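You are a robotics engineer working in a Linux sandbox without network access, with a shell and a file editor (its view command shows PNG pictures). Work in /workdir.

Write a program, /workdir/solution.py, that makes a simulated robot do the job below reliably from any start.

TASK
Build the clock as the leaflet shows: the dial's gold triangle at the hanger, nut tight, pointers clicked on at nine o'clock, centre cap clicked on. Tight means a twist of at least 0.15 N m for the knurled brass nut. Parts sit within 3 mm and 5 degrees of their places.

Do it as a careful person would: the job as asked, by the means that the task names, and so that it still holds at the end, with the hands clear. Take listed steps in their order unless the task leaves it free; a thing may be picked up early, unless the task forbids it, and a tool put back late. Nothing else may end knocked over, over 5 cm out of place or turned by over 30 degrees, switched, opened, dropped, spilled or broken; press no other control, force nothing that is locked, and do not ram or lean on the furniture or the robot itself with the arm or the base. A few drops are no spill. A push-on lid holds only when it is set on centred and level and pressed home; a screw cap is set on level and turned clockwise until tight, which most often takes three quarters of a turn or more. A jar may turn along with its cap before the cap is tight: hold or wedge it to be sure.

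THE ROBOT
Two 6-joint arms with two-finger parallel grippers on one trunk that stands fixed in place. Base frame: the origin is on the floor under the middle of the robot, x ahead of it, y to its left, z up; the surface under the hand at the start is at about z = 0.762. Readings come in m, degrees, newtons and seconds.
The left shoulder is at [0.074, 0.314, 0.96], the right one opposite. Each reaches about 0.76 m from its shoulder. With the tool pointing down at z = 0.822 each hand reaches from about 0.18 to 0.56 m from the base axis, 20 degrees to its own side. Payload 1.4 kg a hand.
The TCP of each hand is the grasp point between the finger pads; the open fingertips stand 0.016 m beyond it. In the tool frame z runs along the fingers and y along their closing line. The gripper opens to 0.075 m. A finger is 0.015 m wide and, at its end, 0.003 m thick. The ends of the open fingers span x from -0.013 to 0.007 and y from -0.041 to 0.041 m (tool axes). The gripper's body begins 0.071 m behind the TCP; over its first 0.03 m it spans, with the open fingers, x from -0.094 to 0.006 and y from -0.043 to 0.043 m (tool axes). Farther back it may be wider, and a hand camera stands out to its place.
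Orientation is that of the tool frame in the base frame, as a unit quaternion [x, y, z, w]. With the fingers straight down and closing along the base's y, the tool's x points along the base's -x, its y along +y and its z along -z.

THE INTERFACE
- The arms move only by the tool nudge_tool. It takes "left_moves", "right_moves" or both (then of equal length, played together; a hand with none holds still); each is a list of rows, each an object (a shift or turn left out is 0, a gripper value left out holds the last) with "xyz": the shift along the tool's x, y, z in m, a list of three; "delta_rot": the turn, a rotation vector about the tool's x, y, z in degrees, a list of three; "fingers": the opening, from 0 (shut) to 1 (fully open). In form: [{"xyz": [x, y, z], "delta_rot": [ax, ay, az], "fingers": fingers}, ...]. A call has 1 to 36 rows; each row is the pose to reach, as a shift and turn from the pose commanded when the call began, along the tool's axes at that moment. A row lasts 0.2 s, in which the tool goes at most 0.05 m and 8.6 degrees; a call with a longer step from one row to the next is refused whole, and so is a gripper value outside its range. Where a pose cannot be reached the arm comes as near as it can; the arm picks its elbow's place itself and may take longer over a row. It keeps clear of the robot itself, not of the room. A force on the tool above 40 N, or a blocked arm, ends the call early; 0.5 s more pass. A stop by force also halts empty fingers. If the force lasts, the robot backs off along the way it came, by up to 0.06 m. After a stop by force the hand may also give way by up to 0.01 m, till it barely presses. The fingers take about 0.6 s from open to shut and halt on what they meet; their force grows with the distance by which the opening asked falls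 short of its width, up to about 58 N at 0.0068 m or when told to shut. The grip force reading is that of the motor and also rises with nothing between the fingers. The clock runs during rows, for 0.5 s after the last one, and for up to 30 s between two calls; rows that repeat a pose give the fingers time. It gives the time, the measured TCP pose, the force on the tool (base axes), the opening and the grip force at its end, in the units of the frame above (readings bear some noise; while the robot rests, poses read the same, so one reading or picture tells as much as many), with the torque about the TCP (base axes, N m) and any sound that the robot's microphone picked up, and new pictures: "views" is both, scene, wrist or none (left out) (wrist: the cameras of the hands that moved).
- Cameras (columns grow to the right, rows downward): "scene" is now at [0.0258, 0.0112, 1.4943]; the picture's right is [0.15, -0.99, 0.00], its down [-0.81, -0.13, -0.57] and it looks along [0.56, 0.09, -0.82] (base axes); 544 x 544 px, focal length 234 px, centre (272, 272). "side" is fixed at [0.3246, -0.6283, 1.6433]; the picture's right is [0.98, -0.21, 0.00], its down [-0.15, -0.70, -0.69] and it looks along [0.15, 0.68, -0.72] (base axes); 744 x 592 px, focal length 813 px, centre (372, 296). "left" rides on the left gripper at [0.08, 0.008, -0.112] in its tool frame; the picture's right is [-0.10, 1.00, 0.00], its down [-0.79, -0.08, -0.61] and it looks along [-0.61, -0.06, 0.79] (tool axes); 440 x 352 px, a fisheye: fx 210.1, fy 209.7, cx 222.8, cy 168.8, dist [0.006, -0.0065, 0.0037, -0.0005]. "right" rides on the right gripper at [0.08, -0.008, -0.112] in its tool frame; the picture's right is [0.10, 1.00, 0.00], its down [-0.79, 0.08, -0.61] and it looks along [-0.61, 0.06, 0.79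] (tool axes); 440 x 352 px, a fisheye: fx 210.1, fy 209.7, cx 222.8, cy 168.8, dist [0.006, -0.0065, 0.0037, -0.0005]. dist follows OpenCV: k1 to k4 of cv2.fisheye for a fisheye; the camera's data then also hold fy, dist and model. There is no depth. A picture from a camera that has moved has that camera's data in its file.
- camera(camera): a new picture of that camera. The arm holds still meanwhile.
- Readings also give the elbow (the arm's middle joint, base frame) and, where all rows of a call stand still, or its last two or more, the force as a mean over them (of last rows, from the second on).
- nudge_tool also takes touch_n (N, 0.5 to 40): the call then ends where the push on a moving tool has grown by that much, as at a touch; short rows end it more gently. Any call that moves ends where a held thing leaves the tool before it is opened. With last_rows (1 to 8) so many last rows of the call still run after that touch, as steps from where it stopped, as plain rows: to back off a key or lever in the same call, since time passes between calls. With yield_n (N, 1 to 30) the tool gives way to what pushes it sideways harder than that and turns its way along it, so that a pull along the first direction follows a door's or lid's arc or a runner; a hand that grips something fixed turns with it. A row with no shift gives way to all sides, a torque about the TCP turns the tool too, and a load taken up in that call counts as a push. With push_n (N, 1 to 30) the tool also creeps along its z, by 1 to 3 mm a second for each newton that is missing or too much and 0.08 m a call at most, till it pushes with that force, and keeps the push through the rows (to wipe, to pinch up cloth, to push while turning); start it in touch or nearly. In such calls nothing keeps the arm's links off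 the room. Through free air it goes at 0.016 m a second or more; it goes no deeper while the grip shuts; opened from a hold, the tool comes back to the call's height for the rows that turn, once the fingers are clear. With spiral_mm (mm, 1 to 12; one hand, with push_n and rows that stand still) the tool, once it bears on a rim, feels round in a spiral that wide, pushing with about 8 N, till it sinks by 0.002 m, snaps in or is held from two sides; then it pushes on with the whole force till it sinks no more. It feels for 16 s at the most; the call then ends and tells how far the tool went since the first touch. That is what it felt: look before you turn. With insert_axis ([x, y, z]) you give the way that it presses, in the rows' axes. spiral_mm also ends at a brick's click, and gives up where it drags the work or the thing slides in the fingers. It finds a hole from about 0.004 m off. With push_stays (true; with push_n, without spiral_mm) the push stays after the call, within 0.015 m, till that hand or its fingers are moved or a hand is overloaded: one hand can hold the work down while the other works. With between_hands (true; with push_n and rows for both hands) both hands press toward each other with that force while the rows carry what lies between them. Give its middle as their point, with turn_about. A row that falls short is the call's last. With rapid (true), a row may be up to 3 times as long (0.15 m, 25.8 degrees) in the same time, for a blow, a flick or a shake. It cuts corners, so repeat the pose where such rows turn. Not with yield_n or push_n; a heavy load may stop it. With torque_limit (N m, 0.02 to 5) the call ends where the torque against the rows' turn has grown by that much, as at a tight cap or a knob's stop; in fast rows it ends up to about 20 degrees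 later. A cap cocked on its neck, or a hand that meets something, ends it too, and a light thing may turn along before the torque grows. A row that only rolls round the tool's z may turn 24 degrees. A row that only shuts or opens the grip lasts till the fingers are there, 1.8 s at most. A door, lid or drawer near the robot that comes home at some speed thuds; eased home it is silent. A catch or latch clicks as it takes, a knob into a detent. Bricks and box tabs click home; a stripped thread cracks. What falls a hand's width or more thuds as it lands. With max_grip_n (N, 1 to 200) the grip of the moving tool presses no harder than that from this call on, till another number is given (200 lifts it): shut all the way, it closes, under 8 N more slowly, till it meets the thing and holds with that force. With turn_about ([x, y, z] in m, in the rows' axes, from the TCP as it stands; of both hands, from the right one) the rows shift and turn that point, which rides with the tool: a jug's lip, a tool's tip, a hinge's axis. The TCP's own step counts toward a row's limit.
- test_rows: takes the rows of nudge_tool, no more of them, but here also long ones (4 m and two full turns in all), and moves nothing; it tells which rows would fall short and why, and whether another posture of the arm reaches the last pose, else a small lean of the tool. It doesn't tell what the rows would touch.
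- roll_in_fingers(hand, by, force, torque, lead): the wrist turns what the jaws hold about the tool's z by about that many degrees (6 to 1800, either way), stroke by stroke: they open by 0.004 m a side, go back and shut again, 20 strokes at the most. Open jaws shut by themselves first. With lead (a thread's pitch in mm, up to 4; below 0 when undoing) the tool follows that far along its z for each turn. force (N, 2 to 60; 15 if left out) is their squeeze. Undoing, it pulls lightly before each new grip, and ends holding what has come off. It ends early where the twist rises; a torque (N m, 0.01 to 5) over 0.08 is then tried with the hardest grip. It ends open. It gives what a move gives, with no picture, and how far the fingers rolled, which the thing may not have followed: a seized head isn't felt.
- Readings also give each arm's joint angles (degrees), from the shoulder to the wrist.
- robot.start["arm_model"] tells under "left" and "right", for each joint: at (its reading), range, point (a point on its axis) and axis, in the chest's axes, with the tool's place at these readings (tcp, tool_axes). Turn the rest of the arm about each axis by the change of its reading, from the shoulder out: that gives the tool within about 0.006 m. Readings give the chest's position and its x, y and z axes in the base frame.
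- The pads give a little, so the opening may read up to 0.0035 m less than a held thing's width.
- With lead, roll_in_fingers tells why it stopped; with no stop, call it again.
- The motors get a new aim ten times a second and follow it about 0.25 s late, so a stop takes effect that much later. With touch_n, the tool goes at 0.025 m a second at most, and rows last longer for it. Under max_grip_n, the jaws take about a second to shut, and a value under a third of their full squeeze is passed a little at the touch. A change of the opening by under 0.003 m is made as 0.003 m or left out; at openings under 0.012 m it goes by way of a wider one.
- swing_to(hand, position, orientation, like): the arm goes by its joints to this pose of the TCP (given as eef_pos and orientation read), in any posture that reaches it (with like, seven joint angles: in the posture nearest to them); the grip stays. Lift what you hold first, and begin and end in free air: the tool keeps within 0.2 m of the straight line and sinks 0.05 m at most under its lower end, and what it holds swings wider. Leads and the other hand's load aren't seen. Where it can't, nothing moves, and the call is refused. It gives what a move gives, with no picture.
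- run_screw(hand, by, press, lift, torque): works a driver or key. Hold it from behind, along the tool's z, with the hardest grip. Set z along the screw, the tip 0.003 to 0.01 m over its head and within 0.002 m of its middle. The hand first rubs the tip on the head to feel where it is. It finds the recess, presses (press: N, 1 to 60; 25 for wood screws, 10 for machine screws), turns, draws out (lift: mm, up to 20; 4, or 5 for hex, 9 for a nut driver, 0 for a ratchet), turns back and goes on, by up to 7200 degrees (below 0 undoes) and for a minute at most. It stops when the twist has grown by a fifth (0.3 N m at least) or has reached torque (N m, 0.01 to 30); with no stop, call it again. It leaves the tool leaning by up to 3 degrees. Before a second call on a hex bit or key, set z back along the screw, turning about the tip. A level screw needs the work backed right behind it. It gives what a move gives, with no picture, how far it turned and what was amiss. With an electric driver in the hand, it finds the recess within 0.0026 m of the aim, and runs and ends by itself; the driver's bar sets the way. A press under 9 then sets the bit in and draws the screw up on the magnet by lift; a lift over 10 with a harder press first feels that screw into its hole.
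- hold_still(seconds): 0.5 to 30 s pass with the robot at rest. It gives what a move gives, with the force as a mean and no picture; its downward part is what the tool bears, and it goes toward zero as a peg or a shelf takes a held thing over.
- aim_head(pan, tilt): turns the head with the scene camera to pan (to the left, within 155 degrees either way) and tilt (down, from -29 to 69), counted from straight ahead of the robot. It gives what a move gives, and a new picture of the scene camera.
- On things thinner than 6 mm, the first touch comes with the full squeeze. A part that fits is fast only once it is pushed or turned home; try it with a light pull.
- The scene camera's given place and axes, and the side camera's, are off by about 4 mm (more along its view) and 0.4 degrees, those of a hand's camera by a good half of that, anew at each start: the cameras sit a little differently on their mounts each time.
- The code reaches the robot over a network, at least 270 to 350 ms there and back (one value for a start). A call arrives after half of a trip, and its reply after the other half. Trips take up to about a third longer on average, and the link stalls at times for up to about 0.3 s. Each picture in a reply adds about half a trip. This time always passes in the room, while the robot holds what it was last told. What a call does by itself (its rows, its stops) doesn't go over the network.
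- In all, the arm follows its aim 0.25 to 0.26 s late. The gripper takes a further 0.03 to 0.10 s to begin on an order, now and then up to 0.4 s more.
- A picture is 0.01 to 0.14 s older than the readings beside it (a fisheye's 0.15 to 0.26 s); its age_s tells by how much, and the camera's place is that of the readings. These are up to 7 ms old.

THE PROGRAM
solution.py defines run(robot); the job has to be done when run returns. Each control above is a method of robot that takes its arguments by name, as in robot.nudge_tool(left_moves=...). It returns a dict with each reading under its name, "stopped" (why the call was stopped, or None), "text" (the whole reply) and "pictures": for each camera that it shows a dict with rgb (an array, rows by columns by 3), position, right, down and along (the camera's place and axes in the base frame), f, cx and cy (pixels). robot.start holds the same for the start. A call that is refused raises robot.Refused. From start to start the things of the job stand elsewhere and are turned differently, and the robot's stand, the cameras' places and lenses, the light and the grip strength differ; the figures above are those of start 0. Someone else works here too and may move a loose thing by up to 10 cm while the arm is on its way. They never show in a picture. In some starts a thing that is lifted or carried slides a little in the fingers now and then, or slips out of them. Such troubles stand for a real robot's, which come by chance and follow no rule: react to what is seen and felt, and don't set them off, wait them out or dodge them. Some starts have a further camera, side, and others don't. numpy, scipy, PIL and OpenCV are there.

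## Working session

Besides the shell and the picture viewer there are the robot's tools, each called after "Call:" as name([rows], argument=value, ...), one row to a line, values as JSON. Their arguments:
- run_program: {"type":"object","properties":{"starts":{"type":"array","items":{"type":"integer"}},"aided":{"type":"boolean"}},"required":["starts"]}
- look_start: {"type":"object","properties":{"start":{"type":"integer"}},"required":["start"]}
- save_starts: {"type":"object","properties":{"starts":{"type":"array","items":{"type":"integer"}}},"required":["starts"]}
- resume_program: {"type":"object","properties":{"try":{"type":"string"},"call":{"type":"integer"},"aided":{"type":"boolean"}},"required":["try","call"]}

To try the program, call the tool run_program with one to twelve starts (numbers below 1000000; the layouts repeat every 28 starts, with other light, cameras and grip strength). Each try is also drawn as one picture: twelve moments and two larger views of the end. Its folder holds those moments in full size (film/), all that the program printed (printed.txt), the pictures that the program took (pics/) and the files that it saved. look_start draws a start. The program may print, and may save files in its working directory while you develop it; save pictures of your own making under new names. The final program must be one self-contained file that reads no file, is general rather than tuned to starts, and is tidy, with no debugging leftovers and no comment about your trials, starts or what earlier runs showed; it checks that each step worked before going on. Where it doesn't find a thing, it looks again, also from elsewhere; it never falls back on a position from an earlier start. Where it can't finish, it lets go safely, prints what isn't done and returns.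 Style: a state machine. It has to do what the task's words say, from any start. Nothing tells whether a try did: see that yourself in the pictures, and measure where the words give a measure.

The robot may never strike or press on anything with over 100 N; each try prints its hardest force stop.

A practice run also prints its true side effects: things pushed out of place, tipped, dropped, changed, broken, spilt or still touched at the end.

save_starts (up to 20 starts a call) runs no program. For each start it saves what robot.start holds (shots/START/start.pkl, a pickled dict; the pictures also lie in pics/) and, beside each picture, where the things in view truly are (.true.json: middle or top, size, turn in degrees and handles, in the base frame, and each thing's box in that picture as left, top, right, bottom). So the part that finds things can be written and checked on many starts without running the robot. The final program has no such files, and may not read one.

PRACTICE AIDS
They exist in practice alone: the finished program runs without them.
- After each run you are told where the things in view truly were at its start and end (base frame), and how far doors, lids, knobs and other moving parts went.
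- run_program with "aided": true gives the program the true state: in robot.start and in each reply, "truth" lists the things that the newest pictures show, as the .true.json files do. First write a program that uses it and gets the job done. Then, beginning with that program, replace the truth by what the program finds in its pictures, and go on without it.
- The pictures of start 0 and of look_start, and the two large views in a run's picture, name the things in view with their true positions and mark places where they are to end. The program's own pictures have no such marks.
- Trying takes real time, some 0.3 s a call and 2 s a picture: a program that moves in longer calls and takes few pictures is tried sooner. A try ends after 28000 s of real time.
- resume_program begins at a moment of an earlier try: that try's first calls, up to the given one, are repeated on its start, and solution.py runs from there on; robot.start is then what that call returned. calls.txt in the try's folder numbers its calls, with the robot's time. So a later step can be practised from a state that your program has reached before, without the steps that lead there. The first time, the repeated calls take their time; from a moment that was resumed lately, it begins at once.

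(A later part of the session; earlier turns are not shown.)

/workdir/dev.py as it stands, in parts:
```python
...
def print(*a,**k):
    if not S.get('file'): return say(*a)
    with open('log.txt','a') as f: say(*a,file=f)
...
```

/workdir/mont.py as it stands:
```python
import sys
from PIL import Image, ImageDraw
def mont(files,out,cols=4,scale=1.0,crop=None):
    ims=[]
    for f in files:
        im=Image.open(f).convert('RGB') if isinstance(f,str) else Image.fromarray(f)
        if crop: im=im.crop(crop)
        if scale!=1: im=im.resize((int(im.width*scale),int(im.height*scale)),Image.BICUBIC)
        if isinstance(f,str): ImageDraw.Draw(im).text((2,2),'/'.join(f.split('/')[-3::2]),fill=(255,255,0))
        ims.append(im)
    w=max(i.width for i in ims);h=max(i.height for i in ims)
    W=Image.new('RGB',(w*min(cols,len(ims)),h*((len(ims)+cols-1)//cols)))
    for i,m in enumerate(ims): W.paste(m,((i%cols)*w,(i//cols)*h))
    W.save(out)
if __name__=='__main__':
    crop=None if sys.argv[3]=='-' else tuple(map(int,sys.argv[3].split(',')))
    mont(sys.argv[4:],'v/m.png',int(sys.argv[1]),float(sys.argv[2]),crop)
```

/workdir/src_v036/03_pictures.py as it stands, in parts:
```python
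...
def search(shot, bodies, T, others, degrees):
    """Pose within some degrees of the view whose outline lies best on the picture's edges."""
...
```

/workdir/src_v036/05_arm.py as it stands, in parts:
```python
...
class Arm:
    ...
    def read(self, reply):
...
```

View /workdir/v/m.png

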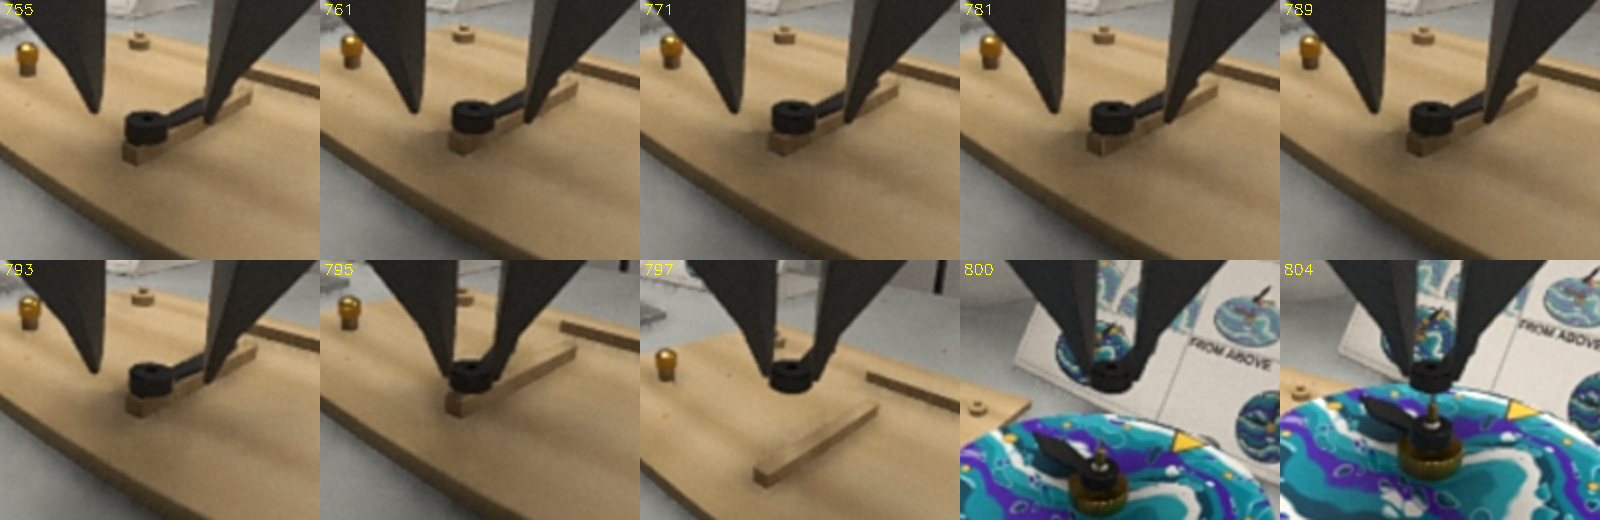

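```bash
cd /workdir && cat > t36.py <<'EOF'
import glob,re,sys
import numpy as np
for f in sorted(glob.glob('runs/03[16]_*/log.txt')):
    L=open(f).read().split('\n== '); out=[]
    for b in L:
        if b.startswith(('fetch_hour','fetch_minute')):
            m=re.findall(r'measure \d+ \w+ pointer (\S+) n\d+ d \[(.*?)\].*hd (\S+) .*\n\s+T .*yaw (\S+) tilt (\S+)',b); s=re.search(r'servo (\d+) err .*-> \[(.*?)\] J3 (\d+)',b); p=re.findall(r'plan (\w)\w+ \[(.*?)\]',b)
            if m and s and 'shown' in b:
                d=m[0][1].split(); out.append('%s n%s e[%s] J3 %s sh%s d%s hd%s T%+.0f'%(b[6],s[1],' '.join(s[2].split()),s[3],m[0][0],d[5],m[0][2],float(m[0][3])+(180 if b[6]=='h' else 90)))
    if out: print(f.split('/')[1][1:].replace('start',''),' | '.join(out[:3]))
EOF
python3 t36.py
```

```text
31_10 h n7 e[0. -0.3 0.7] J3 78 sh1.00 d-0.5 hd93.1 T+92 | m n9 e[0. 0.1 0.3] J3 121 sh1.00 d0.1 hd3.9 T+3
31_16 h n3 e[-0.2 -0. -0.1] J3 97 sh1.00 d0.2 hd81.0 T+81
31_19 h n15 e[0.6 -0.3 0.6] J3 74 sh0.98 d-0. hd103.2 T+102 | m n3 e[-0.2 0.5 -0.5] J3 120 sh1.00 d0.1 hd13.1 T+13
31_20 h n6 e[-0.1 0.3 0.2] J3 79 sh1.00 d0.6 hd90.5 T+89
31_4 h n4 e[0.3 -0.6 0.7] J3 90 sh1.00 d-0.9 hd81.3 T+80 | m n2 e[0.5 -0.1 -0.3] J3 126 sh1.00 d-0.3 hd-7.9 T-9
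31_5 h n14 e[-0.5 0.5 -0.1] J3 73 sh1.00 d0.7 hd99.7 T+99 | m n4 e[0.6 0.4 0.3] J3 119 sh1.00 d0.2 hd9.4 T+9
31_6 h n5 e[0.2 0. -0.3] J3 92 sh1.00 d0.3 hd83.2 T+82 | m n3 e[0.5 -0. -0.6] J3 127 sh1.00 d-0.2 hd-7.1 T-8
31_7 h n3 e[0.7 0.6 0.1] J3 80 sh1.00 d0.8 hd85.8 T+87 | m n8 e[-0.3 0.1 -0.6] J3 122 sh1.00 d0. hd-5.0 T-4
36_1 h n11 e[0.2 -0.1 -0.6] J3 60 sh1.00 d0.2 hd95.4 T+95 | m n6 e[0.5 -0.2 0.6] J3 110 sh1.00 d1.6 hd6.8 T+6
36_12 h n8 e[0.1 -0. -0.3] J3 64 sh1.00 d-0. hd110.7 T+109 | m n8 e[0.3 0.4 0.] J3 112 sh1.00 d0.1 hd21.3 T+20
36_15 h n3 e[-0. -0.1 -0.2] J3 93 sh1.00 d-0. hd83.8 T+82 | m n4 e[-0.1 0.1 0.3] J3 127 sh1.00 d-0.2 hd-6.5 T-8
36_16 h n4 e[0.2 0.6 -0.] J3 98 sh1.00 d1.1 hd83.0 T+82 | m n20 e[-0.1 0.2 0.3] J3 53 sh0.89 d0.2 hd-8.4 T-10
36_20 h n3 e[0.5 -0.3 -0.3] J3 80 sh1.00 d-0.2 hd89.5 T+88 | m n3 e[-0.4 -0.5 -0.3] J3 121 sh1.00 d-0.8 hd-0.8 T-2
36_24 h n3 e[0.3 0.4 0.4] J3 69 sh1.00 d0.8 hd101.3 T+100 | h n13 e[-0.5 -0.3 -0.7] J3 63 sh0.92 d-3.9 hd93.9 T+92 | h n4 e[0.1 0. -0.4] J3 63 sh0.90 d-4.5 hd91.8 T+90
36_25 h n8 e[0.1 -0. 0.7] J3 86 sh1.00 d0.2 hd95.1 T+95 | m n8 e[-0.4 -0.1 0.6] J3 128 sh1.00 d-0.6 hd3.8 T+5 | m n2 e[-0.5 -0. 0.2] J3 78 sh1.00 d-6. hd2.2 T+2
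36_27 h n8 e[-0.6 0.3 0.2] J3 65 sh1.00 d0.5 hd110.5 T+108 | m n4 e[0.6 -0.7 0.2] J3 115 sh1.00 d-1.1 hd18.8 T+17 | m n25 e[-2.5 1.7 -3.4] J3 108 sh0.81 d-0.1 hd18.8 T+17
36_4 h n1 e[0.1 -0.6 0.3] J3 90 sh1.00 d-0.9 hd81.0 T+80 | m n19 e[0.7 -0.1 -0.3] J3 127 sh0.53 d-3.5 hd-11.5 T+8
36_9 h n4 e[-0.2 -0.1 0.] J3 60 sh1.00 d-0.4 hd90.6 T+89 | m n2 e[0.3 0.1 0.3] J3 110 sh1.00 d0.5 hd1.2 T-1
```

```bash
cd /workdir && sed -n '/== release_hour/,$p' runs/036_start24/log.txt | grep -v -E "pulse|dots|sight|shown|SHAFT" | head -90 | cut -c1-170
```

```text
== release_hour call 1140 pics 411 t 1717.1 real 4062
== inspect_hour call 1143 pics 411 t 1723.5 real 4073
   measure 1147 hour pointer 0.76 n58 d [ 0.3 -0.2  0.  -1.   0.   8.8] at [ 0.3 -0.2 22.8] hd 97.6 sl 1.0
      T hour pointer [529.  28. 843.] yaw -88.0 tilt 6 [0.837, 0.849]
== fetch_hour call 1147 pics 412 t 1729.7 real 4079
   plan left [ 37.9  26.  -40.  -47.1]
   plan right [36.5 26.  54.8 47.7]
   plan left [ 37.9  26.  -40.  -47.1]
   plan left [ 37.9  26.  -40.  -47.2]
   servo 13 err [ 1.4 -1.3  0.9] -> [-0.5 -0.3 -0.7] J3 63
   measure 1187 hour pointer 0.92 n73 d [ 0.2  0.2  0.5 -3.7 -2.  -3.9] at [ 0.1  1.4 47.1] hd 93.9 sl 4.0
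      T hour pointer [528.  29. 866.] yaw -88.0 tilt 5 [0.86, 0.872]
== thread_hour call 1187 pics 431 t 1783.3 real 4151
   measure 1190 hour pointer 0.97 n70 d [-0.2 -0.1  0.  -0.5 -0.  -0.9] at [-2.3 -0.2 77.4] hd 89.5 sl 4.6
      T hour pointer [528.  28. 897.] yaw -92.0 tilt 5 [0.891, 0.903]
   measure 1194 hour pointer 0.93 n70 d [0.2 0.2 0.  0.  0.3 0.3] at [-1.4 -0.7 45.5] hd 90.6 sl 4.2
      T hour pointer [529.  27. 865.] yaw -91.0 tilt 5 [0.86, 0.871]
   sink aim [0. 0.] end [-0.3  0.3 23.2] touches 0
      T hour pointer [530.  28. 843.] yaw -91.0 tilt 4 [0.838, 0.849]
   lowered hour pointer 12 [-0.1  0.4 23.2] hd 90.7 q [ 32.3  51.1  57.9  42.1  85.  -10.7] left open 14.7
== align_hour call 1218 pics 446 t 1815.7 real 4220
   measure 1219 hour pointer 0.83 n70 d [-0.2 -0.1  0.2 -0.4 -1.3 -0.8] at [-0.2  0.2 23.5] hd 89.9 sl 4.0
      T hour pointer [530.  28. 843.] yaw -91.0 tilt 4 [0.838, 0.849]
== press_hour call 1219 pics 447 t 1815.7 real 4223
== release_hour call 1219 pics 447 t 1815.7 real 4223
== inspect_hour call 1222 pics 447 t 1822.2 real 4234
   measure 1226 hour pointer 0.90 n69 d [-0.   0.3  0.3 -0.6 -0.2  6.6] at [-0.   0.3 23.1] hd 96.4 sl 0.6
      T hour pointer [530.  28. 843.] yaw -90.0 tilt 6 [0.837, 0.849]
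== fetch_hour call 1226 pics 448 t 1828.1 real 4240
   plan left [ 38.1  26.  -40.1 -46.1]
   plan right [37.9 26.  50.8 44.7]
   plan left [ 38.1  26.  -40.1 -46.1]
   plan left [ 38.1  26.  -40.1 -46.1]
   servo 4 err [2.1 1.7 0.4] -> [ 0.1  0.  -0.4] J3 63
   measure 1247 hour pointer 0.90 n72 d [ 0.2  0.2  0.3 -3.7 -4.1 -4.5] at [-1.8  1.  51.7] hd 91.8 sl 4.9
      T hour pointer [528.  29. 871.] yaw -90.0 tilt 5 [0.865, 0.877]
== thread_hour call 1247 pics 458 t 1854.6 real 4282
   measure 1250 hour pointer 0.97 n70 d [-0.1 -0.1  0.2 -1.   1.9 -0.8] at [-0.9 -0.6 68.5] hd 89.9 sl 5.5
      T hour pointer [530.  27. 888.] yaw -92.0 tilt 6 [0.882, 0.894]
   measure 1254 hour pointer 0.97 n70 d [ 0.   0.  -0.  -0.1  0.4 -0.4] at [-0.3 -0.5 44.8] hd 89.8 sl 5.3
      T hour pointer [530.  27. 864.] yaw -91.0 tilt 6 [0.858, 0.87]
   sink aim [0. 0.] end [ 0.3 -0.1 34.5] touches 3
      T hour pointer [530.  27. 854.] yaw -91.0 tilt 5 [0.848, 0.86]
   measure 1273 hour pointer 0.90 n68 d [-0.  -0.   0.  -0.4 -0.7 -0.6] at [-0.1 -0.1 36.6] hd 89.3 sl 5.5
      T hour pointer [530.  27. 856.] yaw -91.0 tilt 5 [0.85, 0.862]
   sink aim [-0.8  0. ] end [-0.4  0.1 23.6] touches 0
      T hour pointer [530.  28. 843.] yaw -92.0 tilt 4 [0.838, 0.849]
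   lowered hour pointer 26 [-0.3  0.3 23.6] hd 89.4 q [32.2 50.8 58.6 41.7 85.5 -9.3] left open 14.7
== align_hour call 1307 pics 488 t 1916.5 real 4409
   measure 1308 hour pointer 0.78 n67 d [ 0.   0.   0.1  1.2 -0.9  0.5] at [-0.2  0.3 23.7] hd 89.9 sl 3.8
      T hour pointer [530.  28. 844.] yaw -92.0 tilt 4 [0.838, 0.849]
== press_hour call 1308 pics 489 t 1916.5 real 4411
== release_hour call 1308 pics 489 t 1916.5 real 4411
== inspect_hour call 1311 pics 489 t 1923.1 real 4422
   measure 1315 hour pointer 0.88 n66 d [ 0.   0.3  0.3 -0.6 -0.1  5.6] at [ 0.   0.3 23.1] hd 95.5 sl 0.6
      T hour pointer [530.  28. 843.] yaw -91.0 tilt 6 [0.837, 0.849]
== fetch_hour call 1315 pics 490 t 1929.0 real 4429
   plan left [ 38.2  26.  -40.1 -45.2]
   plan right [37.8 26.  50.7 45.6]
   plan left [ 38.2  26.  -40.1 -45.2]
   plan left [ 38.2  26.  -40.1 -45.2]
   servo 3 err [0.8 1.6 1.3] -> [ 0.3 -0.6  0.3] J3 63
   measure 1334 hour pointer 0.86 n71 d [ 0.1  0.1  0.5 -3.9 -0.9 -5.7] at [ 1.5 -0.4 56.7] hd 89.7 sl 4.1
      T hour pointer [531.  27. 876.] yaw -92.0 tilt 5 [0.87, 0.882]
== thread_hour call 1334 pics 499 t 1953.9 real 4469
   measure 1337 hour pointer 0.97 n69 d [-0.1 -0.   0.2  0.3 -1.7  0.6] at [-3.   1.9 70.3] hd 90.8 sl 4.2
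      T hour pointer [528.  29. 890.] yaw -92.0 tilt 5 [0.884, 0.896]
   measure 1341 hour pointer 0.89 n65 d [-0.1 -0.1 -0.  -0.9 -0.1 -1.2] at [-1.8  1.1 42.6] hd 89.3 sl 4.9
      T hour pointer [529.  28. 862.] yaw -92.0 tilt 5 [0.857, 0.868]
   sink aim [0. 0.] end [-0.1  0.1 23.1] touches 0
      T hour pointer [531.  28. 843.] yaw -92.0 tilt 4 [0.838, 0.849]
   lowered hour pointer 12 [-0.1  0.2 23.1] hd 89.3 q [32.3 50.7 58.9 41.3 86.  -8.3] left open 14.8
== align_hour call 1365 pics 514 t 1986.6 real 4544
   measure 1366 hour pointer 0.89 n66 d [-0.1 -0.1 -0.1  0.7 -1.   0. ] at [-0.1  0.1 23.1] hd 89.3 sl 3.8
      T hour pointer [531.  28. 843.] yaw -92.0 tilt 4 [0.838, 0.849]
== press_hour call 1366 pics 515 t 1986.6 real 4547
== release_hour call 1366 pics 515 t 1986.6 real 4547
== inspect_hour call 1369 pics 515 t 1993.1 real 4559
   measure 1373 hour pointer 0.86 n69 d [-0.   0.3  0.1 -0.5 -0.2  4.7] at [-0.   0.3 22.9] hd 94.0 sl 0.6
      T hour pointer [531.  28. 843.] yaw -92.0 tilt 6 [0.837, 0.849]
== fetch_hour call 1373 pics 516 t 1998.8 real 4565
   plan left [ 37.4  26.  -44.1 -47.8]
   plan right [37.6 26.  50.7 47. ]
   plan right [37.6 26.  50.7 47. ]
   servo 13 err [ 1.4  0.1 -1.1] -> [-0.6  0.1 -0.4] J3 54
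   measure 1413 hour pointer 0.97 n35 d [ 0.6 -0.4  0.6 -5.2 -1.3 -4.7] at [ 2.4 -0.2 54.9] hd 89.3 sl 5.2
      T hour pointer [531.  28. 872.] yaw -92.0 tilt 6 [0.866, 0.879]
== thread_hour call 1413 pics 535 t 2052.4 real 4638
   measure 1416 hour pointer 0.89 n35 d [-0.3  0.2 -0.3  0.8 -0.7 -0.9] at [-6.7 -4.5 59.9] hd 89.4 sl 5.6
      T hour pointer [523.  24. 879.] yaw -91.0 tilt 7 [0.872, 0.886]
```

```bash
cd /workdir && for s in 20 9 12 4 16 1 27 15 25; do echo "-- $s"; grep -E "== (press|push)|press [0-9]|HEARD|STOP" runs/036_start$s/log.txt | python3 -c "
import sys,re
o=''
for l in sys.stdin:
    if l.startswith('=='): o+='\n '+l.split()[1]
    elif 'press' in l: o+=' %s'%re.search(r'F \[(.*?)\]',l)[1].split()[2]
    elif 'HEARD' in l: o+=' '+l.split()[2].upper()
    else: o+=' STOP'
print(o.strip('\n').replace('\n',' |'))"; done; sed -n '/== release_minute/,/== fetch_cap/p' runs/036_start25/log.txt | grep -v -E "dots|sight|shown|SHAFT" | awk '/== push/{p=1} /== fetch/{p=0} !/pulse/||p' | cut -c1-150 | head -70
```

```text
-- 20
 STOP | press_hour 5.6 9.7 SNAP 14.3 -1.3 | press_minute 5.7 11.9 12. 15.2 18.3 SNAP 20.1 1.5 | press_cap 3.4 7.6 12.6 14.4 SNAP 18.6 1.7
-- 9
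 press_hour 3.2 7.9 12.9 15. 18.3 SNAP 20.8 -0.5 | press_minute 2.7 8.4 12.4 SNAP 14.9 2. | press_cap 3. 7.7 12.8 15.3 SNAP 18. -1.3
-- 12
 press_hour 4.3 7.4 SNAP 13. 1.1 | press_minute 4.5 7.5 12. SNAP 16.8 -1.2 | press_cap 4.3 9.6 12.3 SNAP 16.2 -1.2
-- 4
 press_hour 8.1 10.2 16.7 15.9 STOP 4.5 STOP SNAP 4.2 -1.1 | press_minute 6.5 9.7 SNAP 16.5 1.3
-- 16
 press_hour 2.4 7.1 STOP 3.9 STOP 2.4 STOP SNAP 2.7 -0.6 | press_minute 4.6 7.5 11.9 13.5 17.8 SNAP 21.9 0.3 | press_cap 2.6 6.8 12.6 SNAP 15.1 -0.5
-- 1
 press_hour 4.2 9.3 14.6 15.3 SNAP 20.3 1.5 | press_minute 6.3 8.7 15.6 16.8 19.1 SNAP 21.5 2.5 THUD
-- 27
 press_hour 5.1 8.3 13.2 15.3 SNAP 19.6 -1.9 THUD
-- 15
 press_hour | push_hour 3.3 8.3 11.2 15.2 19.4 20.1 SNAP 23.8 3.9 | press_minute | push_minute 9.3 12.6 15.2 18.8 18.6 21.7 SNAP 24.9 -1. | press_cap | push_cap 3.9 7.8 14.3 16.9 19.9 SNAP 21.3 2.9
-- 25
 press_hour | push_hour 3.9 7.5 12.9 14.1 18.4 SNAP 21.6 2.5 | press_minute | press_minute | push_minute 3.7 8. 12.3 15.2 18.3 19.7 SNAP 22.8 2.3 | press_cap | push_cap 2.8 7.9 11.7 14.5 SNAP 20. 4.8
== release_minute call 878 pics 322 t 1369.7 real 2712
== inspect_minute call 881 pics 322 t 1376.3 real 2723
   measure 885 minute pointer 0.82 n55 d [-0.1  0.2  0.5 -0.   0.6 -6.8] at [-0.1  0.2 30.8] hd -7.2 sl 0.6
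      T nute pointer [558. 111. 850.] yaw -89.0 tilt 6 [0.843, 0.857]
== fetch_minute call 885 pics 323 t 1380.8 real 2728
   plan left [ 40.2  26.  -25.  -18.3]
   plan right [31.2 44.  37.9 44.6]
   plan left [ 40.2  26.  -25.  -18.3]
   plan left [ 40.2  26.  -25.  -18.3]
minute pointer: it does not show on the clock
== recover_minute call 895 pics 327 t 1402.6 real 2751
   found pointer board [ 514.  -170.   748.5] 6
== search_minute call 901 pics 328 t 1416.6 real 2765
   spot 904 [528.4 120.2 849.6] 151 6 0.92 [472.3 309.5 742.5] -25 d11.3 | 0.79 [529.4 119.9 849.6] 8 d1.0 | 0.77 [ 455.8 -189.3  756.4] 12 d18.1 | 0.
      T nute pointer [558. 111. 850.] yaw -89.0 tilt 6 [0.843, 0.857]
   spot 907 [472.3 309.5 742.5] 6 3 0.71 [530.3 119.5 849.7] 7 d0.5 | 0.68 [530.4 119.5 849.7] 7 d1.1 | 0.67 [532.2 119.  849.9] 11 d1.2 | 0.62 [472.2
      T nute pointer [558. 111. 850.] yaw -89.0 tilt 6 [0.843, 0.857]
   FOUND minute pointer [530.3 119.5 849.7] hd 7 on clock astray False
== inspect_minute call 907 pics 332 t 1429.4 real 2784
   measure 910 minute pointer 0.70 n40 d [-0.  -0.1  1.4  0.1 -0.2  3.4] at [ 1.8 -0.9 31.7] hd 8.3 sl 0.2
      T nute pointer [558. 111. 850.] yaw -89.0 tilt 6 [0.843, 0.857]
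== fetch_minute call 910 pics 333 t 1435.0 real 2790
   plan left [ 47.1  26.  -13.  -21.8]
   plan right [34.6 44.  45.9 37. ]
   plan left [ 47.1  26.  -13.  -21.8]
   plan left [ 47.1  26.  -13.  -21.8]
   servo 2 err [ 0.2  1.4 -2.4] -> [-0.5 -0.   0.2] J3 78
   measure 927 minute pointer 1.00 n26 d [ 0.   0.   1.1  0.6  3.2 -6. ] at [-1.6 -1.  56.5] hd 2.2 sl 3.8
      T nute pointer [557. 112. 875.] yaw -88.0 tilt 6 [0.867, 0.882]
== thread_minute call 927 pics 341 t 1458.1 real 2834
   measure 930 minute pointer 0.90 n29 d [ 0.1  0.2 -0.   0.9 -1.5 -6.6] at [ 0.7  1.5 73.3] hd -7.0 sl 3.0
      T nute pointer [558. 111. 892.] yaw -91.0 tilt 6 [0.885, 0.899]
   measure 934 minute pointer 0.65 n34 d [-0.  -0.2  0.1 -0.5  0.6 -6.2] at [ 0.1  0.  49.3] hd -9.4 sl 2.6
      T nute pointer [558. 112. 868.] yaw -86.0 tilt 6 [0.861, 0.875]
   sink aim [0. 0.] end [ 0.4  0.1 40.6] touches 3
      T nute pointer [558. 112. 859.] yaw -85.0 tilt 6 [0.852, 0.866]
   measure 959 minute pointer 0.59 n37 d [-0.1 -0.3  0.2 -1.8 -1.5  0.1] at [ 1.3 -0.8 45.3] hd -9.3 sl 0.7
      T nute pointer [559. 112. 864.] yaw -85.0 tilt 6 [0.857, 0.871]
   sink aim [-1.  0.] end [-0.4 -0.  36.7] touches 3
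      T nute pointer [557. 114. 855.] yaw -84.0 tilt 7 [0.847, 0.862]
   measure 1004 minute pointer 0.56 n41 d [ 0.1  0.2 -0.2  1.6 -4.1 -0.6] at [ 0.6 -0.1 41.4] hd -10.0 sl 3.2
      T nute pointer [557. 114. 860.] yaw -84.0 tilt 6 [0.852, 0.867]
   sink aim [-1.4  0. ] end [-0.7  0.2 37. ] touches 3
      T nute pointer [556. 114. 855.] yaw -83.0 tilt 7 [0.847, 0.863]
   measure 1037 minute pointer 0.59 n41 d [ 0.   0.1  0.   1.  -0.3 -0.2] at [ 0.3  0.2 41.8] hd -10.3 sl 4.0
      T nute pointer [557. 114. 860.] yaw -83.0 tilt 6 [0.853, 0.868]
   sink aim [-1.6  0. ] end [-1.   0.3 37.2] touches 3
      T nute pointer [556. 115. 855.] yaw -81.0 tilt 7 [0.847, 0.863]
   measure 1108 minute pointer 0.51 n37 d [ 0.1  0.3  0.2 -0.2 -4.4 -0.4] at [-0.7  1.  38.5] hd -10.7 sl 7.0
      T nute pointer [556. 115. 856.] yaw -81.0 tilt 7 [0.848, 0.865]
   sink aim [1.6 0. ] end [ 0.7  0.2 36.1] touches 3
      T nute pointer [558. 114. 854.] yaw -81.0 tilt 7 [0.846, 0.862]
   measure 1147 minute pointer 0.51 n37 d [0.  0.1 0.  0.3 0.1 0.6] at [-0.7  0.8 38.6] hd -10.2 sl 7.3
      T nute pointer [556. 115. 857.] yaw -81.0 tilt 7 [0.849, 0.865]
   sink aim [1.8 0. ] end [ 0.7  0.3 36.1] touches 3
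      T nute pointer [558. 114. 854.] yaw -81.0 tilt 7 [0.846, 0.862]
   measure 1206 minute pointer 0.49 n35 d [-0.  -0.1  0.2 -0.7  0.9  0.2] at [-0.7  0.6 39.9] hd -9.9 sl 6.4
      T nute pointer [557. 114. 858.] yaw -81.0 tilt 7 [0.85, 0.865]
   sink aim [1.8 0. ] end [ 0.7  0.3 36.3] touches 3
      T nute pointer [558. 114. 854.] yaw -81.0 tilt 7 [0.846, 0.862]
   measure 1259 minute pointer 0.53 n38 d [-0.   0.   0.1 -1.2  1.  -0.8] at [ 0.   0.5 39.4] hd -10.6 sl 5.1
      T nute pointer [557. 115. 857.] yaw -81.0 tilt 7 [0.849, 0.865]
   sink aim [-1.8 -0.2] end [-0.2  0.3 31.9] touches 3
      T nute pointer [557. 114. 849.] yaw -81.0 tilt 8 [0.841, 0.858]
   lowered minute pointer 218 [-0.1  0.4 31.9] hd -10.6 q [22.6 42.6 71.7 41.5 94.1 11.8] left open 13.8
== align_minute call 1371 pics 566 t 1915.6 real 4376
   measure 1372 minute pointer 0.44 n25 d [-0.  -0.  -1.   1.6  4.   0.3] at [-0.1  0.4 30.9] hd -10.3 sl 5.3
      T nute pointer [557. 114. 850.] yaw -81.0 tilt 8 [0.841, 0.858]
   stroke 1373 torque 0.01 -> -0.05 F [-3.6  1.7  0.5] grip 59.7 turn 9.9 of 9.8 open 13.8
   measure 1374 minute pointer 0.47 n19 d [-0.  -0.1  0.4 -1.3  4.8  5.6] at [-0.   0.3 31.3] hd 5.1 sl 6.2
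```

```bash
cd /workdir && for s in 1 8 27; do echo "-- $s"; sed -n '/DROPPED/,$p' runs/036_start$s/log.txt | grep -v -E "dots|shown|SHAFT" | awk '/pulse/{n++; if(n>5)next} /== recover/{r++} r<2' | cut -c1-185 | head -32; done
```

```text
-- 1
   DROPPED at [ 496.3 -198.5  896.3]
cap: emulated drop
== recover_cap call 891 pics 321 t 1370.8 real 2906
   found pointer board [ 547.  -299.   748.5] 4
== search_cap call 896 pics 322 t 1380.6 real 2916
   sight 898 r point 1.00 n203 jump [ 8.8  5.   0.9  0.3 -0.1  0.1]
   spot 899 [ 496.5 -199.5  896.3] 5 1 0.80 [ 498.6 -197.   748.4] -0 d3.5 | 0.40 [ 473.  -339.6  748.4] 0 d6.2 | 0.38 [ 481.9 -232.5  748.3] -0 d1.3 | 0.31 [ 482.3 -228.4  756.8] 4 d7.
      T s centre cap [ 504. -190.  754.] yaw -82.0 tilt 0 [0.749, 0.759]
   sight 901 r point 0.99 n163 jump [ 1.   0.1  0.3 -0.2 -0.1  0. ]
   spot 902 [ 498.6 -197.   748.4] 1 1 0.79 [ 497.7 -197.1  748.4] -0 d0.9 |
      T s centre cap [ 504. -190.  754.] yaw -82.0 tilt 0 [0.749, 0.759]
   FOUND cap [ 497.7 -197.1  748.4] hd -0 on pointer board astray True
== fetch_cap call 902 pics 326 t 1389.7 real 2929
   plan left [ -5.9  50.  -28.6 -36.7]
   plan right [29.7 34.  13.2 28.6]
   sight 904 r point 0.96 n114 jump [-0.3 -0.   0.1  0.2  0.4  0.1]
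   plan right [29.6 34.  13.2 28.6]
   sight 906 r point 0.96 n231 jump [ 0.4  0.  -0.4 -0.1 -0.2 -0.1]
   measure 906 cap 0.75 n11 d [ 9.4  2.7 -6.3 -0.8 -0.2  0.4] at [ -15.4 -147.9  -77.9] hd 1.2 sl 0.8
      T s centre cap [ 504. -190.  754.] yaw -82.0 tilt 0 [0.749, 0.759]
   sight 908 r point 0.88 n256 jump [-0.5  0.2  0.2  0.   0.2  0.3]
   measure 908 cap 0.58 n8 d [ 4.   1.   0.   0.  -0.  -0.3] at [ -11.5 -146.8  -77.9] hd 0.9 sl 0.8
      T s centre cap [ 504. -190.  754.] yaw -82.0 tilt 0 [0.749, 0.759]
   sight 910 r point 0.88 n257 jump [ 0.  -0.1 -0.1 -0.  -0.  -0.2]
   measure 910 cap 0.67 n10 d [ 0.9 -0.   0.   0.   0.   0.1] at [ -10.6 -146.8  -77.9] hd 1.0 sl 0.8
      T s centre cap [ 504. -190.  754.] yaw -82.0 tilt 0 [0.749, 0.759]
      pulse 912 want [-0.9  0.4 -3. ] got [0.6 0.2 0.1] kick [110 344 132 105 319 196] 0.88
      pulse 914 want [-1.5  0.2 -3. ] got [ 0.  -0.1  0.1] kick [110 344 132 110 337 196] 0.88
      pulse 916 want [-1.5  0.3 -3. ] got [ 0.3  0.  -0.1] kick [110 344 132 115 354 196] 0.90
      pulse 918 want [-1.8  0.3 -3. ] got [-0.1 -0.1  0.3] kick [110 344 132 120 371 196] 0.91
      pulse 920 want [-1.6  0.4 -3. ] got [ 0.2  0.1 -0.2] kick [110 344 132 126 379 206] 0.90
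   servo 25 err [-1.1  0.6 -5.9] -> [-4.4  0.5 -5.6] J3 110
-- 8
   DROPPED at [496.4 239.9 897.8]
washer: emulated drop
== recover_washer call 198 pics 80 t 309.9 real 480
   found dial board [523.  355.  748.5] -6
== search_washer call 203 pics 81 t 319.7 real 489
   sight 205 l dial  0.98 n210 jump [-18.9   4.1   0.8   0.   -0.4   0.2]
   spot 206 [496.3 239.  897.9] 4 1 1.00 [493.6 240.6 748.4] 5 d1.3 | 0.36 [484.1 268.7 748.3] 1 d3.4 | 0.17 [479.7 261.2 756.8] -6 d8.3 | 0.00 [534.6 106.  832.3] 1 d6.3 |
      T brass washer [488. 251. 750.] yaw -96.0 tilt 0 [0.749, 0.751]
   sight 208 l dial  1.00 n158 jump [-0.6 -1.4 -1.1 -0.2 -0.2  0. ]
   spot 209 [493.6 240.6 748.4] 1 1 0.83 [496.2 241.2 748.6] 6 d2.8 |
      T brass washer [488. 251. 750.] yaw -96.0 tilt 0 [0.749, 0.751]
   FOUND washer [496.2 241.2 748.6] hd 6 on dial board astray True
== fetch_washer call 209 pics 85 t 328.4 real 500
   plan left [ 30.8  36.  -11.7 -22.9]
   plan left [ 30.8  36.  -11.7 -22.9]
   sight 211 l dial  0.98 n118 jump [-3.3  2.9  1.  -0.1 -0.1 -0.6]
   plan left [ 30.4  40.  -11.7 -22.8]
   sight 213 l dial  0.89 n254 jump [ 4.6 -2.1 -0.3  0.3  0.5  0.5]
   measure 213 washer 1.00 n12 d [ 8.7 -3.9 -5.7  2.4 -0.6 -2.3] at [-28.  137.3 -75.6] hd 3.6 sl 2.5
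      T brass washer [488. 251. 750.] yaw -96.0 tilt 0 [0.749, 0.751]
   sight 215 l dial  0.89 n285 jump [-1.4  0.6  0.5 -0.1  0.2 -0.4]
   measure 215 washer 0.92 n12 d [ 4.9 -2.   0.1 -0.  -0.   0. ] at [-23.1 135.2 -75.6] hd 3.6 sl 2.5
      T brass washer [488. 251. 750.] yaw -96.0 tilt 0 [0.749, 0.751]
   sight 217 l dial  0.90 n294 jump [-0.4 -0.6 -0.6  0.   0.1  0. ]
   measure 217 washer 0.79 n14 d [ 2.4 -0.4  0.  -0.  -0.   1.4] at [-20.7 134.9 -75.6] hd 5.1 sl 2.5
      T brass washer [489. 251. 750.] yaw -96.0 tilt 0 [0.749, 0.751]
      pulse 219 want [ 0.  -0.8 -3. ] got [1.2 0.1 0.3] kick [102 310 224 118 286 185] 0.91
      pulse 221 want [-0.7 -0.9 -3. ] got [ 0.7 -0.   0. ] kick [102 310 219 128 295 185] 0.92
      pulse 223 want [-1.4 -0.8 -3. ] got [ 0.2 -0.1 -0.1] kick [102 310 219 136 313 185] 0.92
      pulse 225 want [-1.7 -0.7 -3. ] got [ 0.3 -0.1 -0.1] kick [102 310 219 144 321 197] 0.92
      pulse 227 want [-2.  -0.7 -3. ] got [-0.  -0.   0.1] kick [102 310 219 151 337 216] 0.91
   servo 25 err [ 0.2 -1.  -5.9] -> [-5.8 -1.  -5.5] J3 119
-- 27
   DROPPED at [ 491.3 -172.7  894.4]
minute pointer: emulated drop
== recover_minute call 799 pics 282 t 1311.8 real 2764
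   found pointer board [ 523.  -206.   748.5] 19
== search_minute call 804 pics 283 t 1322.1 real 2774
   sight 806 r point 1.00 n227 jump [-2.2 10.2  0.   0.1 -0.   3. ]
   spot 807 [ 491.2 -172.   894.3] 61 2 0.83 [535.7  51.4 849.3] 65 d3.6 | 0.69 [529.4  46.  848.6] 88 d7.5 | 0.64 [533.4  49.8 849.1] 60 d3.7 | 0.58 [ 466.  -268.1  757.1] 21 d6.1 |
      T nute pointer [ 515. -155.  752.] yaw -73.0 tilt 0 [0.749, 0.756]
   sight 810 l clock 0.82 n183 jump [ 1.   0.3 -0.2 -0.2 -0.6  0. ]
   spot 811 [535.7  51.4 849.3] 2 0 0.59 [526.6  46.8 848.5] 89 d2.9 | 0.33 [542.3  51.7 849.6] 61 d6.6 |
      T nute pointer [ 515. -155.  752.] yaw -73.0 tilt 0 [0.749, 0.756]
   sight 814 r point 0.98 n245 jump [-0.1  0.2  0.3  0.1 -0.   0. ]
   spot 815 [ 523.  -206.   748.5] 91 9 1.00 [ 493.2 -174.9  748.5] 15 d5.0 | 1.00 [ 493.2 -174.9  748.6] 15 d2.6 | 1.00 [ 493.2 -175.   748.6] 15 d3.5 | 1.00 [ 493.2 -175.   748.5] 15 
      T nute pointer [ 515. -155.  752.] yaw -73.0 tilt 0 [0.749, 0.756]
   sight 817 r point 1.00 n211 jump [ 0.8 -0.4  1.  -0.1 -0.   0.2]
   spot 818 [ 493.2 -174.9  748.5] 9 5 1.00 [ 492.9 -175.1  748.6] 15 d0.3 | 1.00 [ 492.9 -175.1  748.6] 15 d0.3 | 1.00 [ 492.9 -175.1  748.6] 15 d0.3 | 1.00 [ 492.9 -175.1  748.6] 15 d
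      T nute pointer [ 515. -155.  752.] yaw -73.0 tilt 0 [0.749, 0.756]
   FOUND minute pointer [ 492.9 -175.1  748.6] hd 15 on pointer board astray True
== fetch_minute call 818 pics 291 t 1356.5 real 2820
   plan left [ 23.3  46.  -27.7 -45.5]
   plan right [38.7 36.  52.1 34.2]
   sight 820 r point 0.98 n171 jump [ 0.1 -1.9  0.6 -0.   0.3  0.1]
   plan right [39.1 36.  52.2 34.3]
   sight 822 r point 0.90 n282 jump [-0.3  0.6 -0.8 -0.1 -0.1 -0.3]
   measure 822 minute pointer 0.81 n16 d [ 5.7  7.8 -6.2 -0.  -0.  -0.1] at [ -23.6 -216.8  -76.7] hd 18.8 sl 0.0
      T nute pointer [ 515. -155.  752.] yaw -73.0 tilt 0 [0.749, 0.756]
   sight 824 r point 0.74 n258 jump [ 2.1  0.7  1.1 -0.1 -0.3  0.1]
   measure 824 minute pointer 0.86 n14 d [ 1.2  3.9  0.   0.  -0.  -0.4] at [ -23.  -212.9  -76.7] hd 18.4 sl 0.0
      T nute pointer [ 515. -155.  752.] yaw -73.0 tilt 0 [0.749, 0.756]
   sight 826 r point 0.73 n264 jump [-1.  -0.1 -0.7  0.   0.2  0. ]
   measure 826 minute pointer 0.93 n14 d [ 1.9  2.3  0.  -0.  -0.   0.3] at [ -21.4 -210.6  -76.7] hd 18.7 sl 0.0
      T nute pointer [ 515. -155.  752.] yaw -73.0 tilt 0 [0.749, 0.756]
```

```bash
cd /workdir && sed -n '/^def search/,/^class Fit/p' src/03_pictures.py; sed -n '/== watch_dial/,/== recover/p' runs/036_start28/log.txt | grep -v -E "shown|SHAFT" | awk '/pulse/{n++; if(n>14 && n%8)next} 1' | cut -c1-170 | head -60
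```

```text
def search(shot, bodies, T, others, degrees):
    """Pose within some degrees of the view whose outline lies best on the picture's edges."""
    points, normals, weights, _ = visible_edges(shot, bodies, T, others, spacing=4)
    if len(points) < 10:
        return T
    across = picture_normals(shot, T, points, normals)[1]
    smooth = cv2.GaussianBlur(shot.rgb, (0, 0), 1.5)
    middle = apply(T, points).mean(0)
    count = int(np.radians(degrees) * shot.focal[0] / 2)
    shifts = np.mgrid[-count:count + 1, -count:count + 1].reshape(2, -1).T * 2.0
    best, found = -np.inf, T
    for roll in np.radians(np.linspace(-degrees, degrees, 7)):
        for scale in (0.94, 1, 1.06):
            tried = shifted(turned(T, ORIGIN, rotation(unit(middle) * roll)), middle * (scale - 1))
            pixels = shot.project(apply(tried, points))
            inner, outer = (sample(smooth, pixels + k * across + shifts[:, None]) for k in (-2, 2))
            scores = np.tanh(np.einsum('snc,nc->sn', inner - outer, weights) / 15).mean(1)
            if scores.max() > best:
                best, centre = scores.max(), pixels.mean(0)
                swing = np.cross(shot.ray(centre), shot.ray(centre + shifts[scores.argmax()]))
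                found = turned(tried, ORIGIN, rotation(swing))
    return found


def belief(shift, degrees, axes=np.eye(3)):
    """Information matrix of a pose known to these standard deviations along and about the axes."""
    deviations = np.r_[np.broadcast_to(shift, 3), np.radians(np.broadcast_to(degrees, 3))]
    both = np.kron(np.eye(2), axes)
    return both @ np.diag(deviations ** -2.0) @ both.T


class Fit:
== watch_dial call 106 pics 43 t 153.2 real 244
   sight 109 r clock 0.86 n182 jump [  7.6 -12.3 -12.8  -3.9   2.4  -0.2]
   sight 110 r clock 0.84 n192 jump [-0.6 -1.   0.2  0.3 -0.1  0. ]
== thread_dial_dial call 110 pics 45 t 161.1 real 260
   measure 112 dial 0.68 n100 d [-0.7 -2.2  1.1 -0.5 -0.   0.5] at [ -6.  -13.1  77.6] hd -69.4 sl 4.8
      T d clock dial [528. 160. 882.] yaw -87.0 tilt 8 [0.866, 0.899]
   measure 112 dial 0.65 n104 d [-0.   0.2 -0.   0.2 -0.1  2.7] at [ -6.  -12.9  77.6] hd -69.2 sl 4.9
      T d clock dial [528. 160. 882.] yaw -87.0 tilt 8 [0.866, 0.899]
   measure 114 dial 0.68 n98 d [ 0.4  0.2 -0.1  0.2 -0.8  3.2] at [ 0.1  1.4 64.9] hd 175.5 sl 11.1
      T d clock dial [536. 171. 863.] yaw -88.0 tilt 6 [0.85, 0.876]
   measure 114 dial 0.68 n99 d [ 0.1  0.4 -0.3 -0.  -0.6  3.5] at [ 0.2  1.8 64.7] hd -89.8 sl 11.2
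      T d clock dial [536. 171. 863.] yaw -88.0 tilt 6 [0.85, 0.876]
   measure 116 dial 0.56 n93 d [ 4.4  2.2 -2.6  1.3 -0.5  2. ] at [ 0.6  1.  67.7] hd 174.6 sl 10.3
      T d clock dial [537. 171. 863.] yaw -89.0 tilt 5 [0.852, 0.874]
   measure 116 dial 0.51 n93 d [ 0.6  0.5 -0.5 -0.1 -0.2 -0.4] at [ 1.2  1.6 67.2] hd -97.4 sl 10.2
      T d clock dial [537. 171. 863.] yaw -89.0 tilt 5 [0.852, 0.874]
      pulse 118 want [-0.6 -1.6] got [-0.  -1.   0.2] at [ 0.7  0.9 67.4] kick [ 95 310 146 100 240 130] 0.54
      pulse 120 want [-0.6 -0.8 -4. ] got [ 0.5  0.2 -0.4] at [ 1.3  1.1 67. ] kick [ 95 310 146 106 262 130] 0.55
      pulse 122 want [-1.1 -0.9] got [-0.2  0.4 -0.3] at [ 1.1  1.5 66.8] kick [ 95 310 171 112 262 130] 0.52
   lowered dial 5 [ 0.3 -2.  67. ] hd -71.0 q [-13.4  54.5 106.1 -48.3  11.2  71.4] left open 5.7
dial: the dial does not show in the right camera
== recover_dial call 126 pics 54 t 179.2 real 309
== watch_dial call 128 pics 54 t 183.7 real 316
   sight 131 r clock 0.65 n182 jump [ 2.   2.7  0.8 -1.   1.1  0.1]
   sight 132 r clock 0.71 n175 jump [-0.7 -0.9  0.1  0.3 -0.2 -0.1]
== thread_dial_dial call 132 pics 56 t 186.7 real 324
   measure 134 dial 0.58 n110 d [ 0.7 -0.1 -0.1 -0.1 -0.5 -1.2] at [ 0.1 -4.1 70.3] hd -72.0 sl 8.2
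      T d clock dial [537. 171. 863.] yaw -88.0 tilt 6 [0.849, 0.876]
   measure 134 dial 0.61 n108 d [-0.  -0.2  0.2 -0.  -0.1 -0.7] at [ 0.1 -4.3 70.5] hd -72.2 sl 8.3
      T d clock dial [537. 171. 863.] yaw -88.0 tilt 6 [0.849, 0.876]
   measure 136 dial 0.61 n106 d [ 0.3  0.1 -0.  -0.1 -0.4 -0.2] at [ 0.1 -3.6 70.4] hd -72.5 sl 8.4
      T d clock dial [537. 171. 863.] yaw -89.0 tilt 5 [0.852, 0.874]
   measure 136 dial 0.60 n106 d [-0. -0.  0. -0. -0. -0.] at [ 0.1 -3.6 70.5] hd -72.5 sl 8.4
      T d clock dial [537. 171. 863.] yaw -89.0 tilt 5 [0.852, 0.874]
   measure 138 dial 0.55 n106 d [ 0.6  1.6 -1.3  0.4  0.2  2.9] at [ 1.   1.  67.1] hd -68.5 sl 10.7
      T d clock dial [537. 171. 863.] yaw -90.0 tilt 1 [0.859, 0.868]
   measure 138 dial 0.56 n105 d [ 0.2  0.3 -0.2 -0.1 -0.2  1.2] at [ 1.2  1.3 66.9] hd -68.3 sl 10.8
      T d clock dial [537. 171. 863.] yaw -90.0 tilt 1 [0.859, 0.868]
      pulse 140 want [-0.7 -1.3] got [-0.1 -5.5  2.5] at [ 0.7 -4.  69.4] kick [ 95 310 173  68 262 130] 0.54
      pulse 142 want [-0.6  3. ] got [-0.4 -2.5  2.7] at [ 0.3 -6.5 72.1] kick [122 310 166  68 262 130] 0.54
      pulse 144 want [-0.3  3. ] got [-0.3 -0.3  0.1] at [ 0.1 -6.8 72.2] kick [149 310 167  68 262 130] 0.51
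      pulse 146 want [-0.1  3. ] got [-0.3  0.5  0.4] at [-0.2 -6.3 72.6] kick [152 310 167  68 262 130] 0.52
      pulse 148 want [0.2 3. ] got [ 0.2  2.3 -1.3] at [ 0.  -4.  71.3] kick [152 310 167  68 262 130] 0.56
      pulse 150 want [-0.  3.] got [ 1.1  9.8 -5.3] at [ 1.1  5.9 66. ] kick [ 87 310 167  68 262 130] 0.63
      pulse 152 want [-0.9 -3. ] got [ 1.2 -0.2 -0.1] at [ 2.2  5.6 65.9] kick [ 87 310 188  79 262 130] 0.62
      pulse 154 want [-1.9 -3. ] got [-0.3  3.7 -2.9] at [ 1.9  9.3 63. ] kick [ 87 310 229  98 262 130] 0.65
      pulse 156 want [-1.6 -3. ] got [ 2.6  5.1 -3.9] at [ 4.5 14.4 59.1] kick [ 87 310 264 117 262 130] 0.52
      pulse 158 want [-3. -3.] got [-1.  -1.6  1. ] at [ 3.5 12.7 60.2] kick [ 87 310 286 117 262 130] 0.51
      pulse 161 want [-3. -3. -4.] got [-4.8 -9.9  6.8] at [-1.3  2.8 66.9] kick [ 87 310 193  57 287 130] 0.60
   lowered dial 13 [-1.2  0.9 66.9] hd -75.0 q [-13.8  55.7 105.5 -51.1   8.7  71.1] left open 5.7
dial: the dial does not show in the right camera
== recover_dial call 165 pics 74 t 219.5 real 428
== watch_dial call 167 pics 74 t 224.1 real 436
   sight 170 r clock 0.73 n180 jump [-0.2 -1.  -0.1  0.2  0.   0.1]
   sight 171 r clock 0.74 n180 jump [-0.  -0.2 -0.   0.1 -0.1  0.1]
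== thread_dial_dial call 171 pics 76 t 226.9 real 443
   measure 173 dial 0.67 n102 d [-0.4  1.6 -1.3  0.4  1.   6.2] at [-3.5  4.8 62.7] hd -90.6 sl 8.0
      T d clock dial [531. 173. 863.] yaw -88.0 tilt 4 [0.854, 0.873]
   measure 173 dial 0.63 n104 d [ 0.1  0.  -0.  -0.2 -0.6  4. ] at [-3.5  4.8 62.7] hd -90.6 sl 8.0
      T d clock dial [531. 173. 863.] yaw -88.0 tilt 4 [0.854, 0.873]
```

```bash
cd /workdir && ls runs/036_start28/d011* runs/036_start28/d010*; python3 mont.py 3 0.62 - runs/036_start28/d0110_clock.jpg runs/036_start28/d0112_m_dial.jpg runs/036_start28/d0116_m_dial.jpg; sed -n '/== fetch_dial/,/== watch/p' runs/036_start28/log.txt | cut -c1-150; grep -A4 "== thread_dial" runs/031_start28/log.txt | head -6 | cut -c1-150
```

```text
runs/036_start28/d0109_clock.jpg
runs/036_start28/d0110_clock.jpg
runs/036_start28/d0112_m_dial.jpg
runs/036_start28/d0114_m_dial.jpg
runs/036_start28/d0116_m_dial.jpg
runs/036_start28/d0118_m_dial.jpg
== fetch_dial_dial call 89 pics 39 t 123.7 real 206
   sight 92 l dial  0.76 n238 jump [-0.3 -3.2 -1.1 -0.4 -1.8  0.2]
   sight 94 l dial  0.68 n264 jump [-0.5 -0.3  2.1  0.3  0.6  0.6]
   sight 96 l dial  0.68 n261 jump [ 1.5 -1.3 -1.4  0.4 -3.   0.5]
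   sight 98 l dial  0.65 n263 jump [-1.2 -0.5  1.9  1.1 -0.6  0.6]
== watch_dial call 106 pics 43 t 153.2 real 244
== thread_dial_dial call 118 pics 49 t 164.9 real 262
   measure 120 dial 0.70 n103 d [ 4.2  5.  -3.3  0.9 -1.7  2.1] at [-1.4  1.2 67.5] hd -87.6 sl 6.4
      T d clock dial [528. 160. 882.] yaw -88.0 tilt 6 [0.868, 0.896]
   measure 121 dial 0.69 n103 d [ 4.   4.  -2.9  0.5 -1.7  1. ] at [-1.4  1.2 67.4] hd -87.6 sl 6.5
      T d clock dial [528. 160. 882.] yaw -88.0 tilt 6 [0.868, 0.896]
--
```

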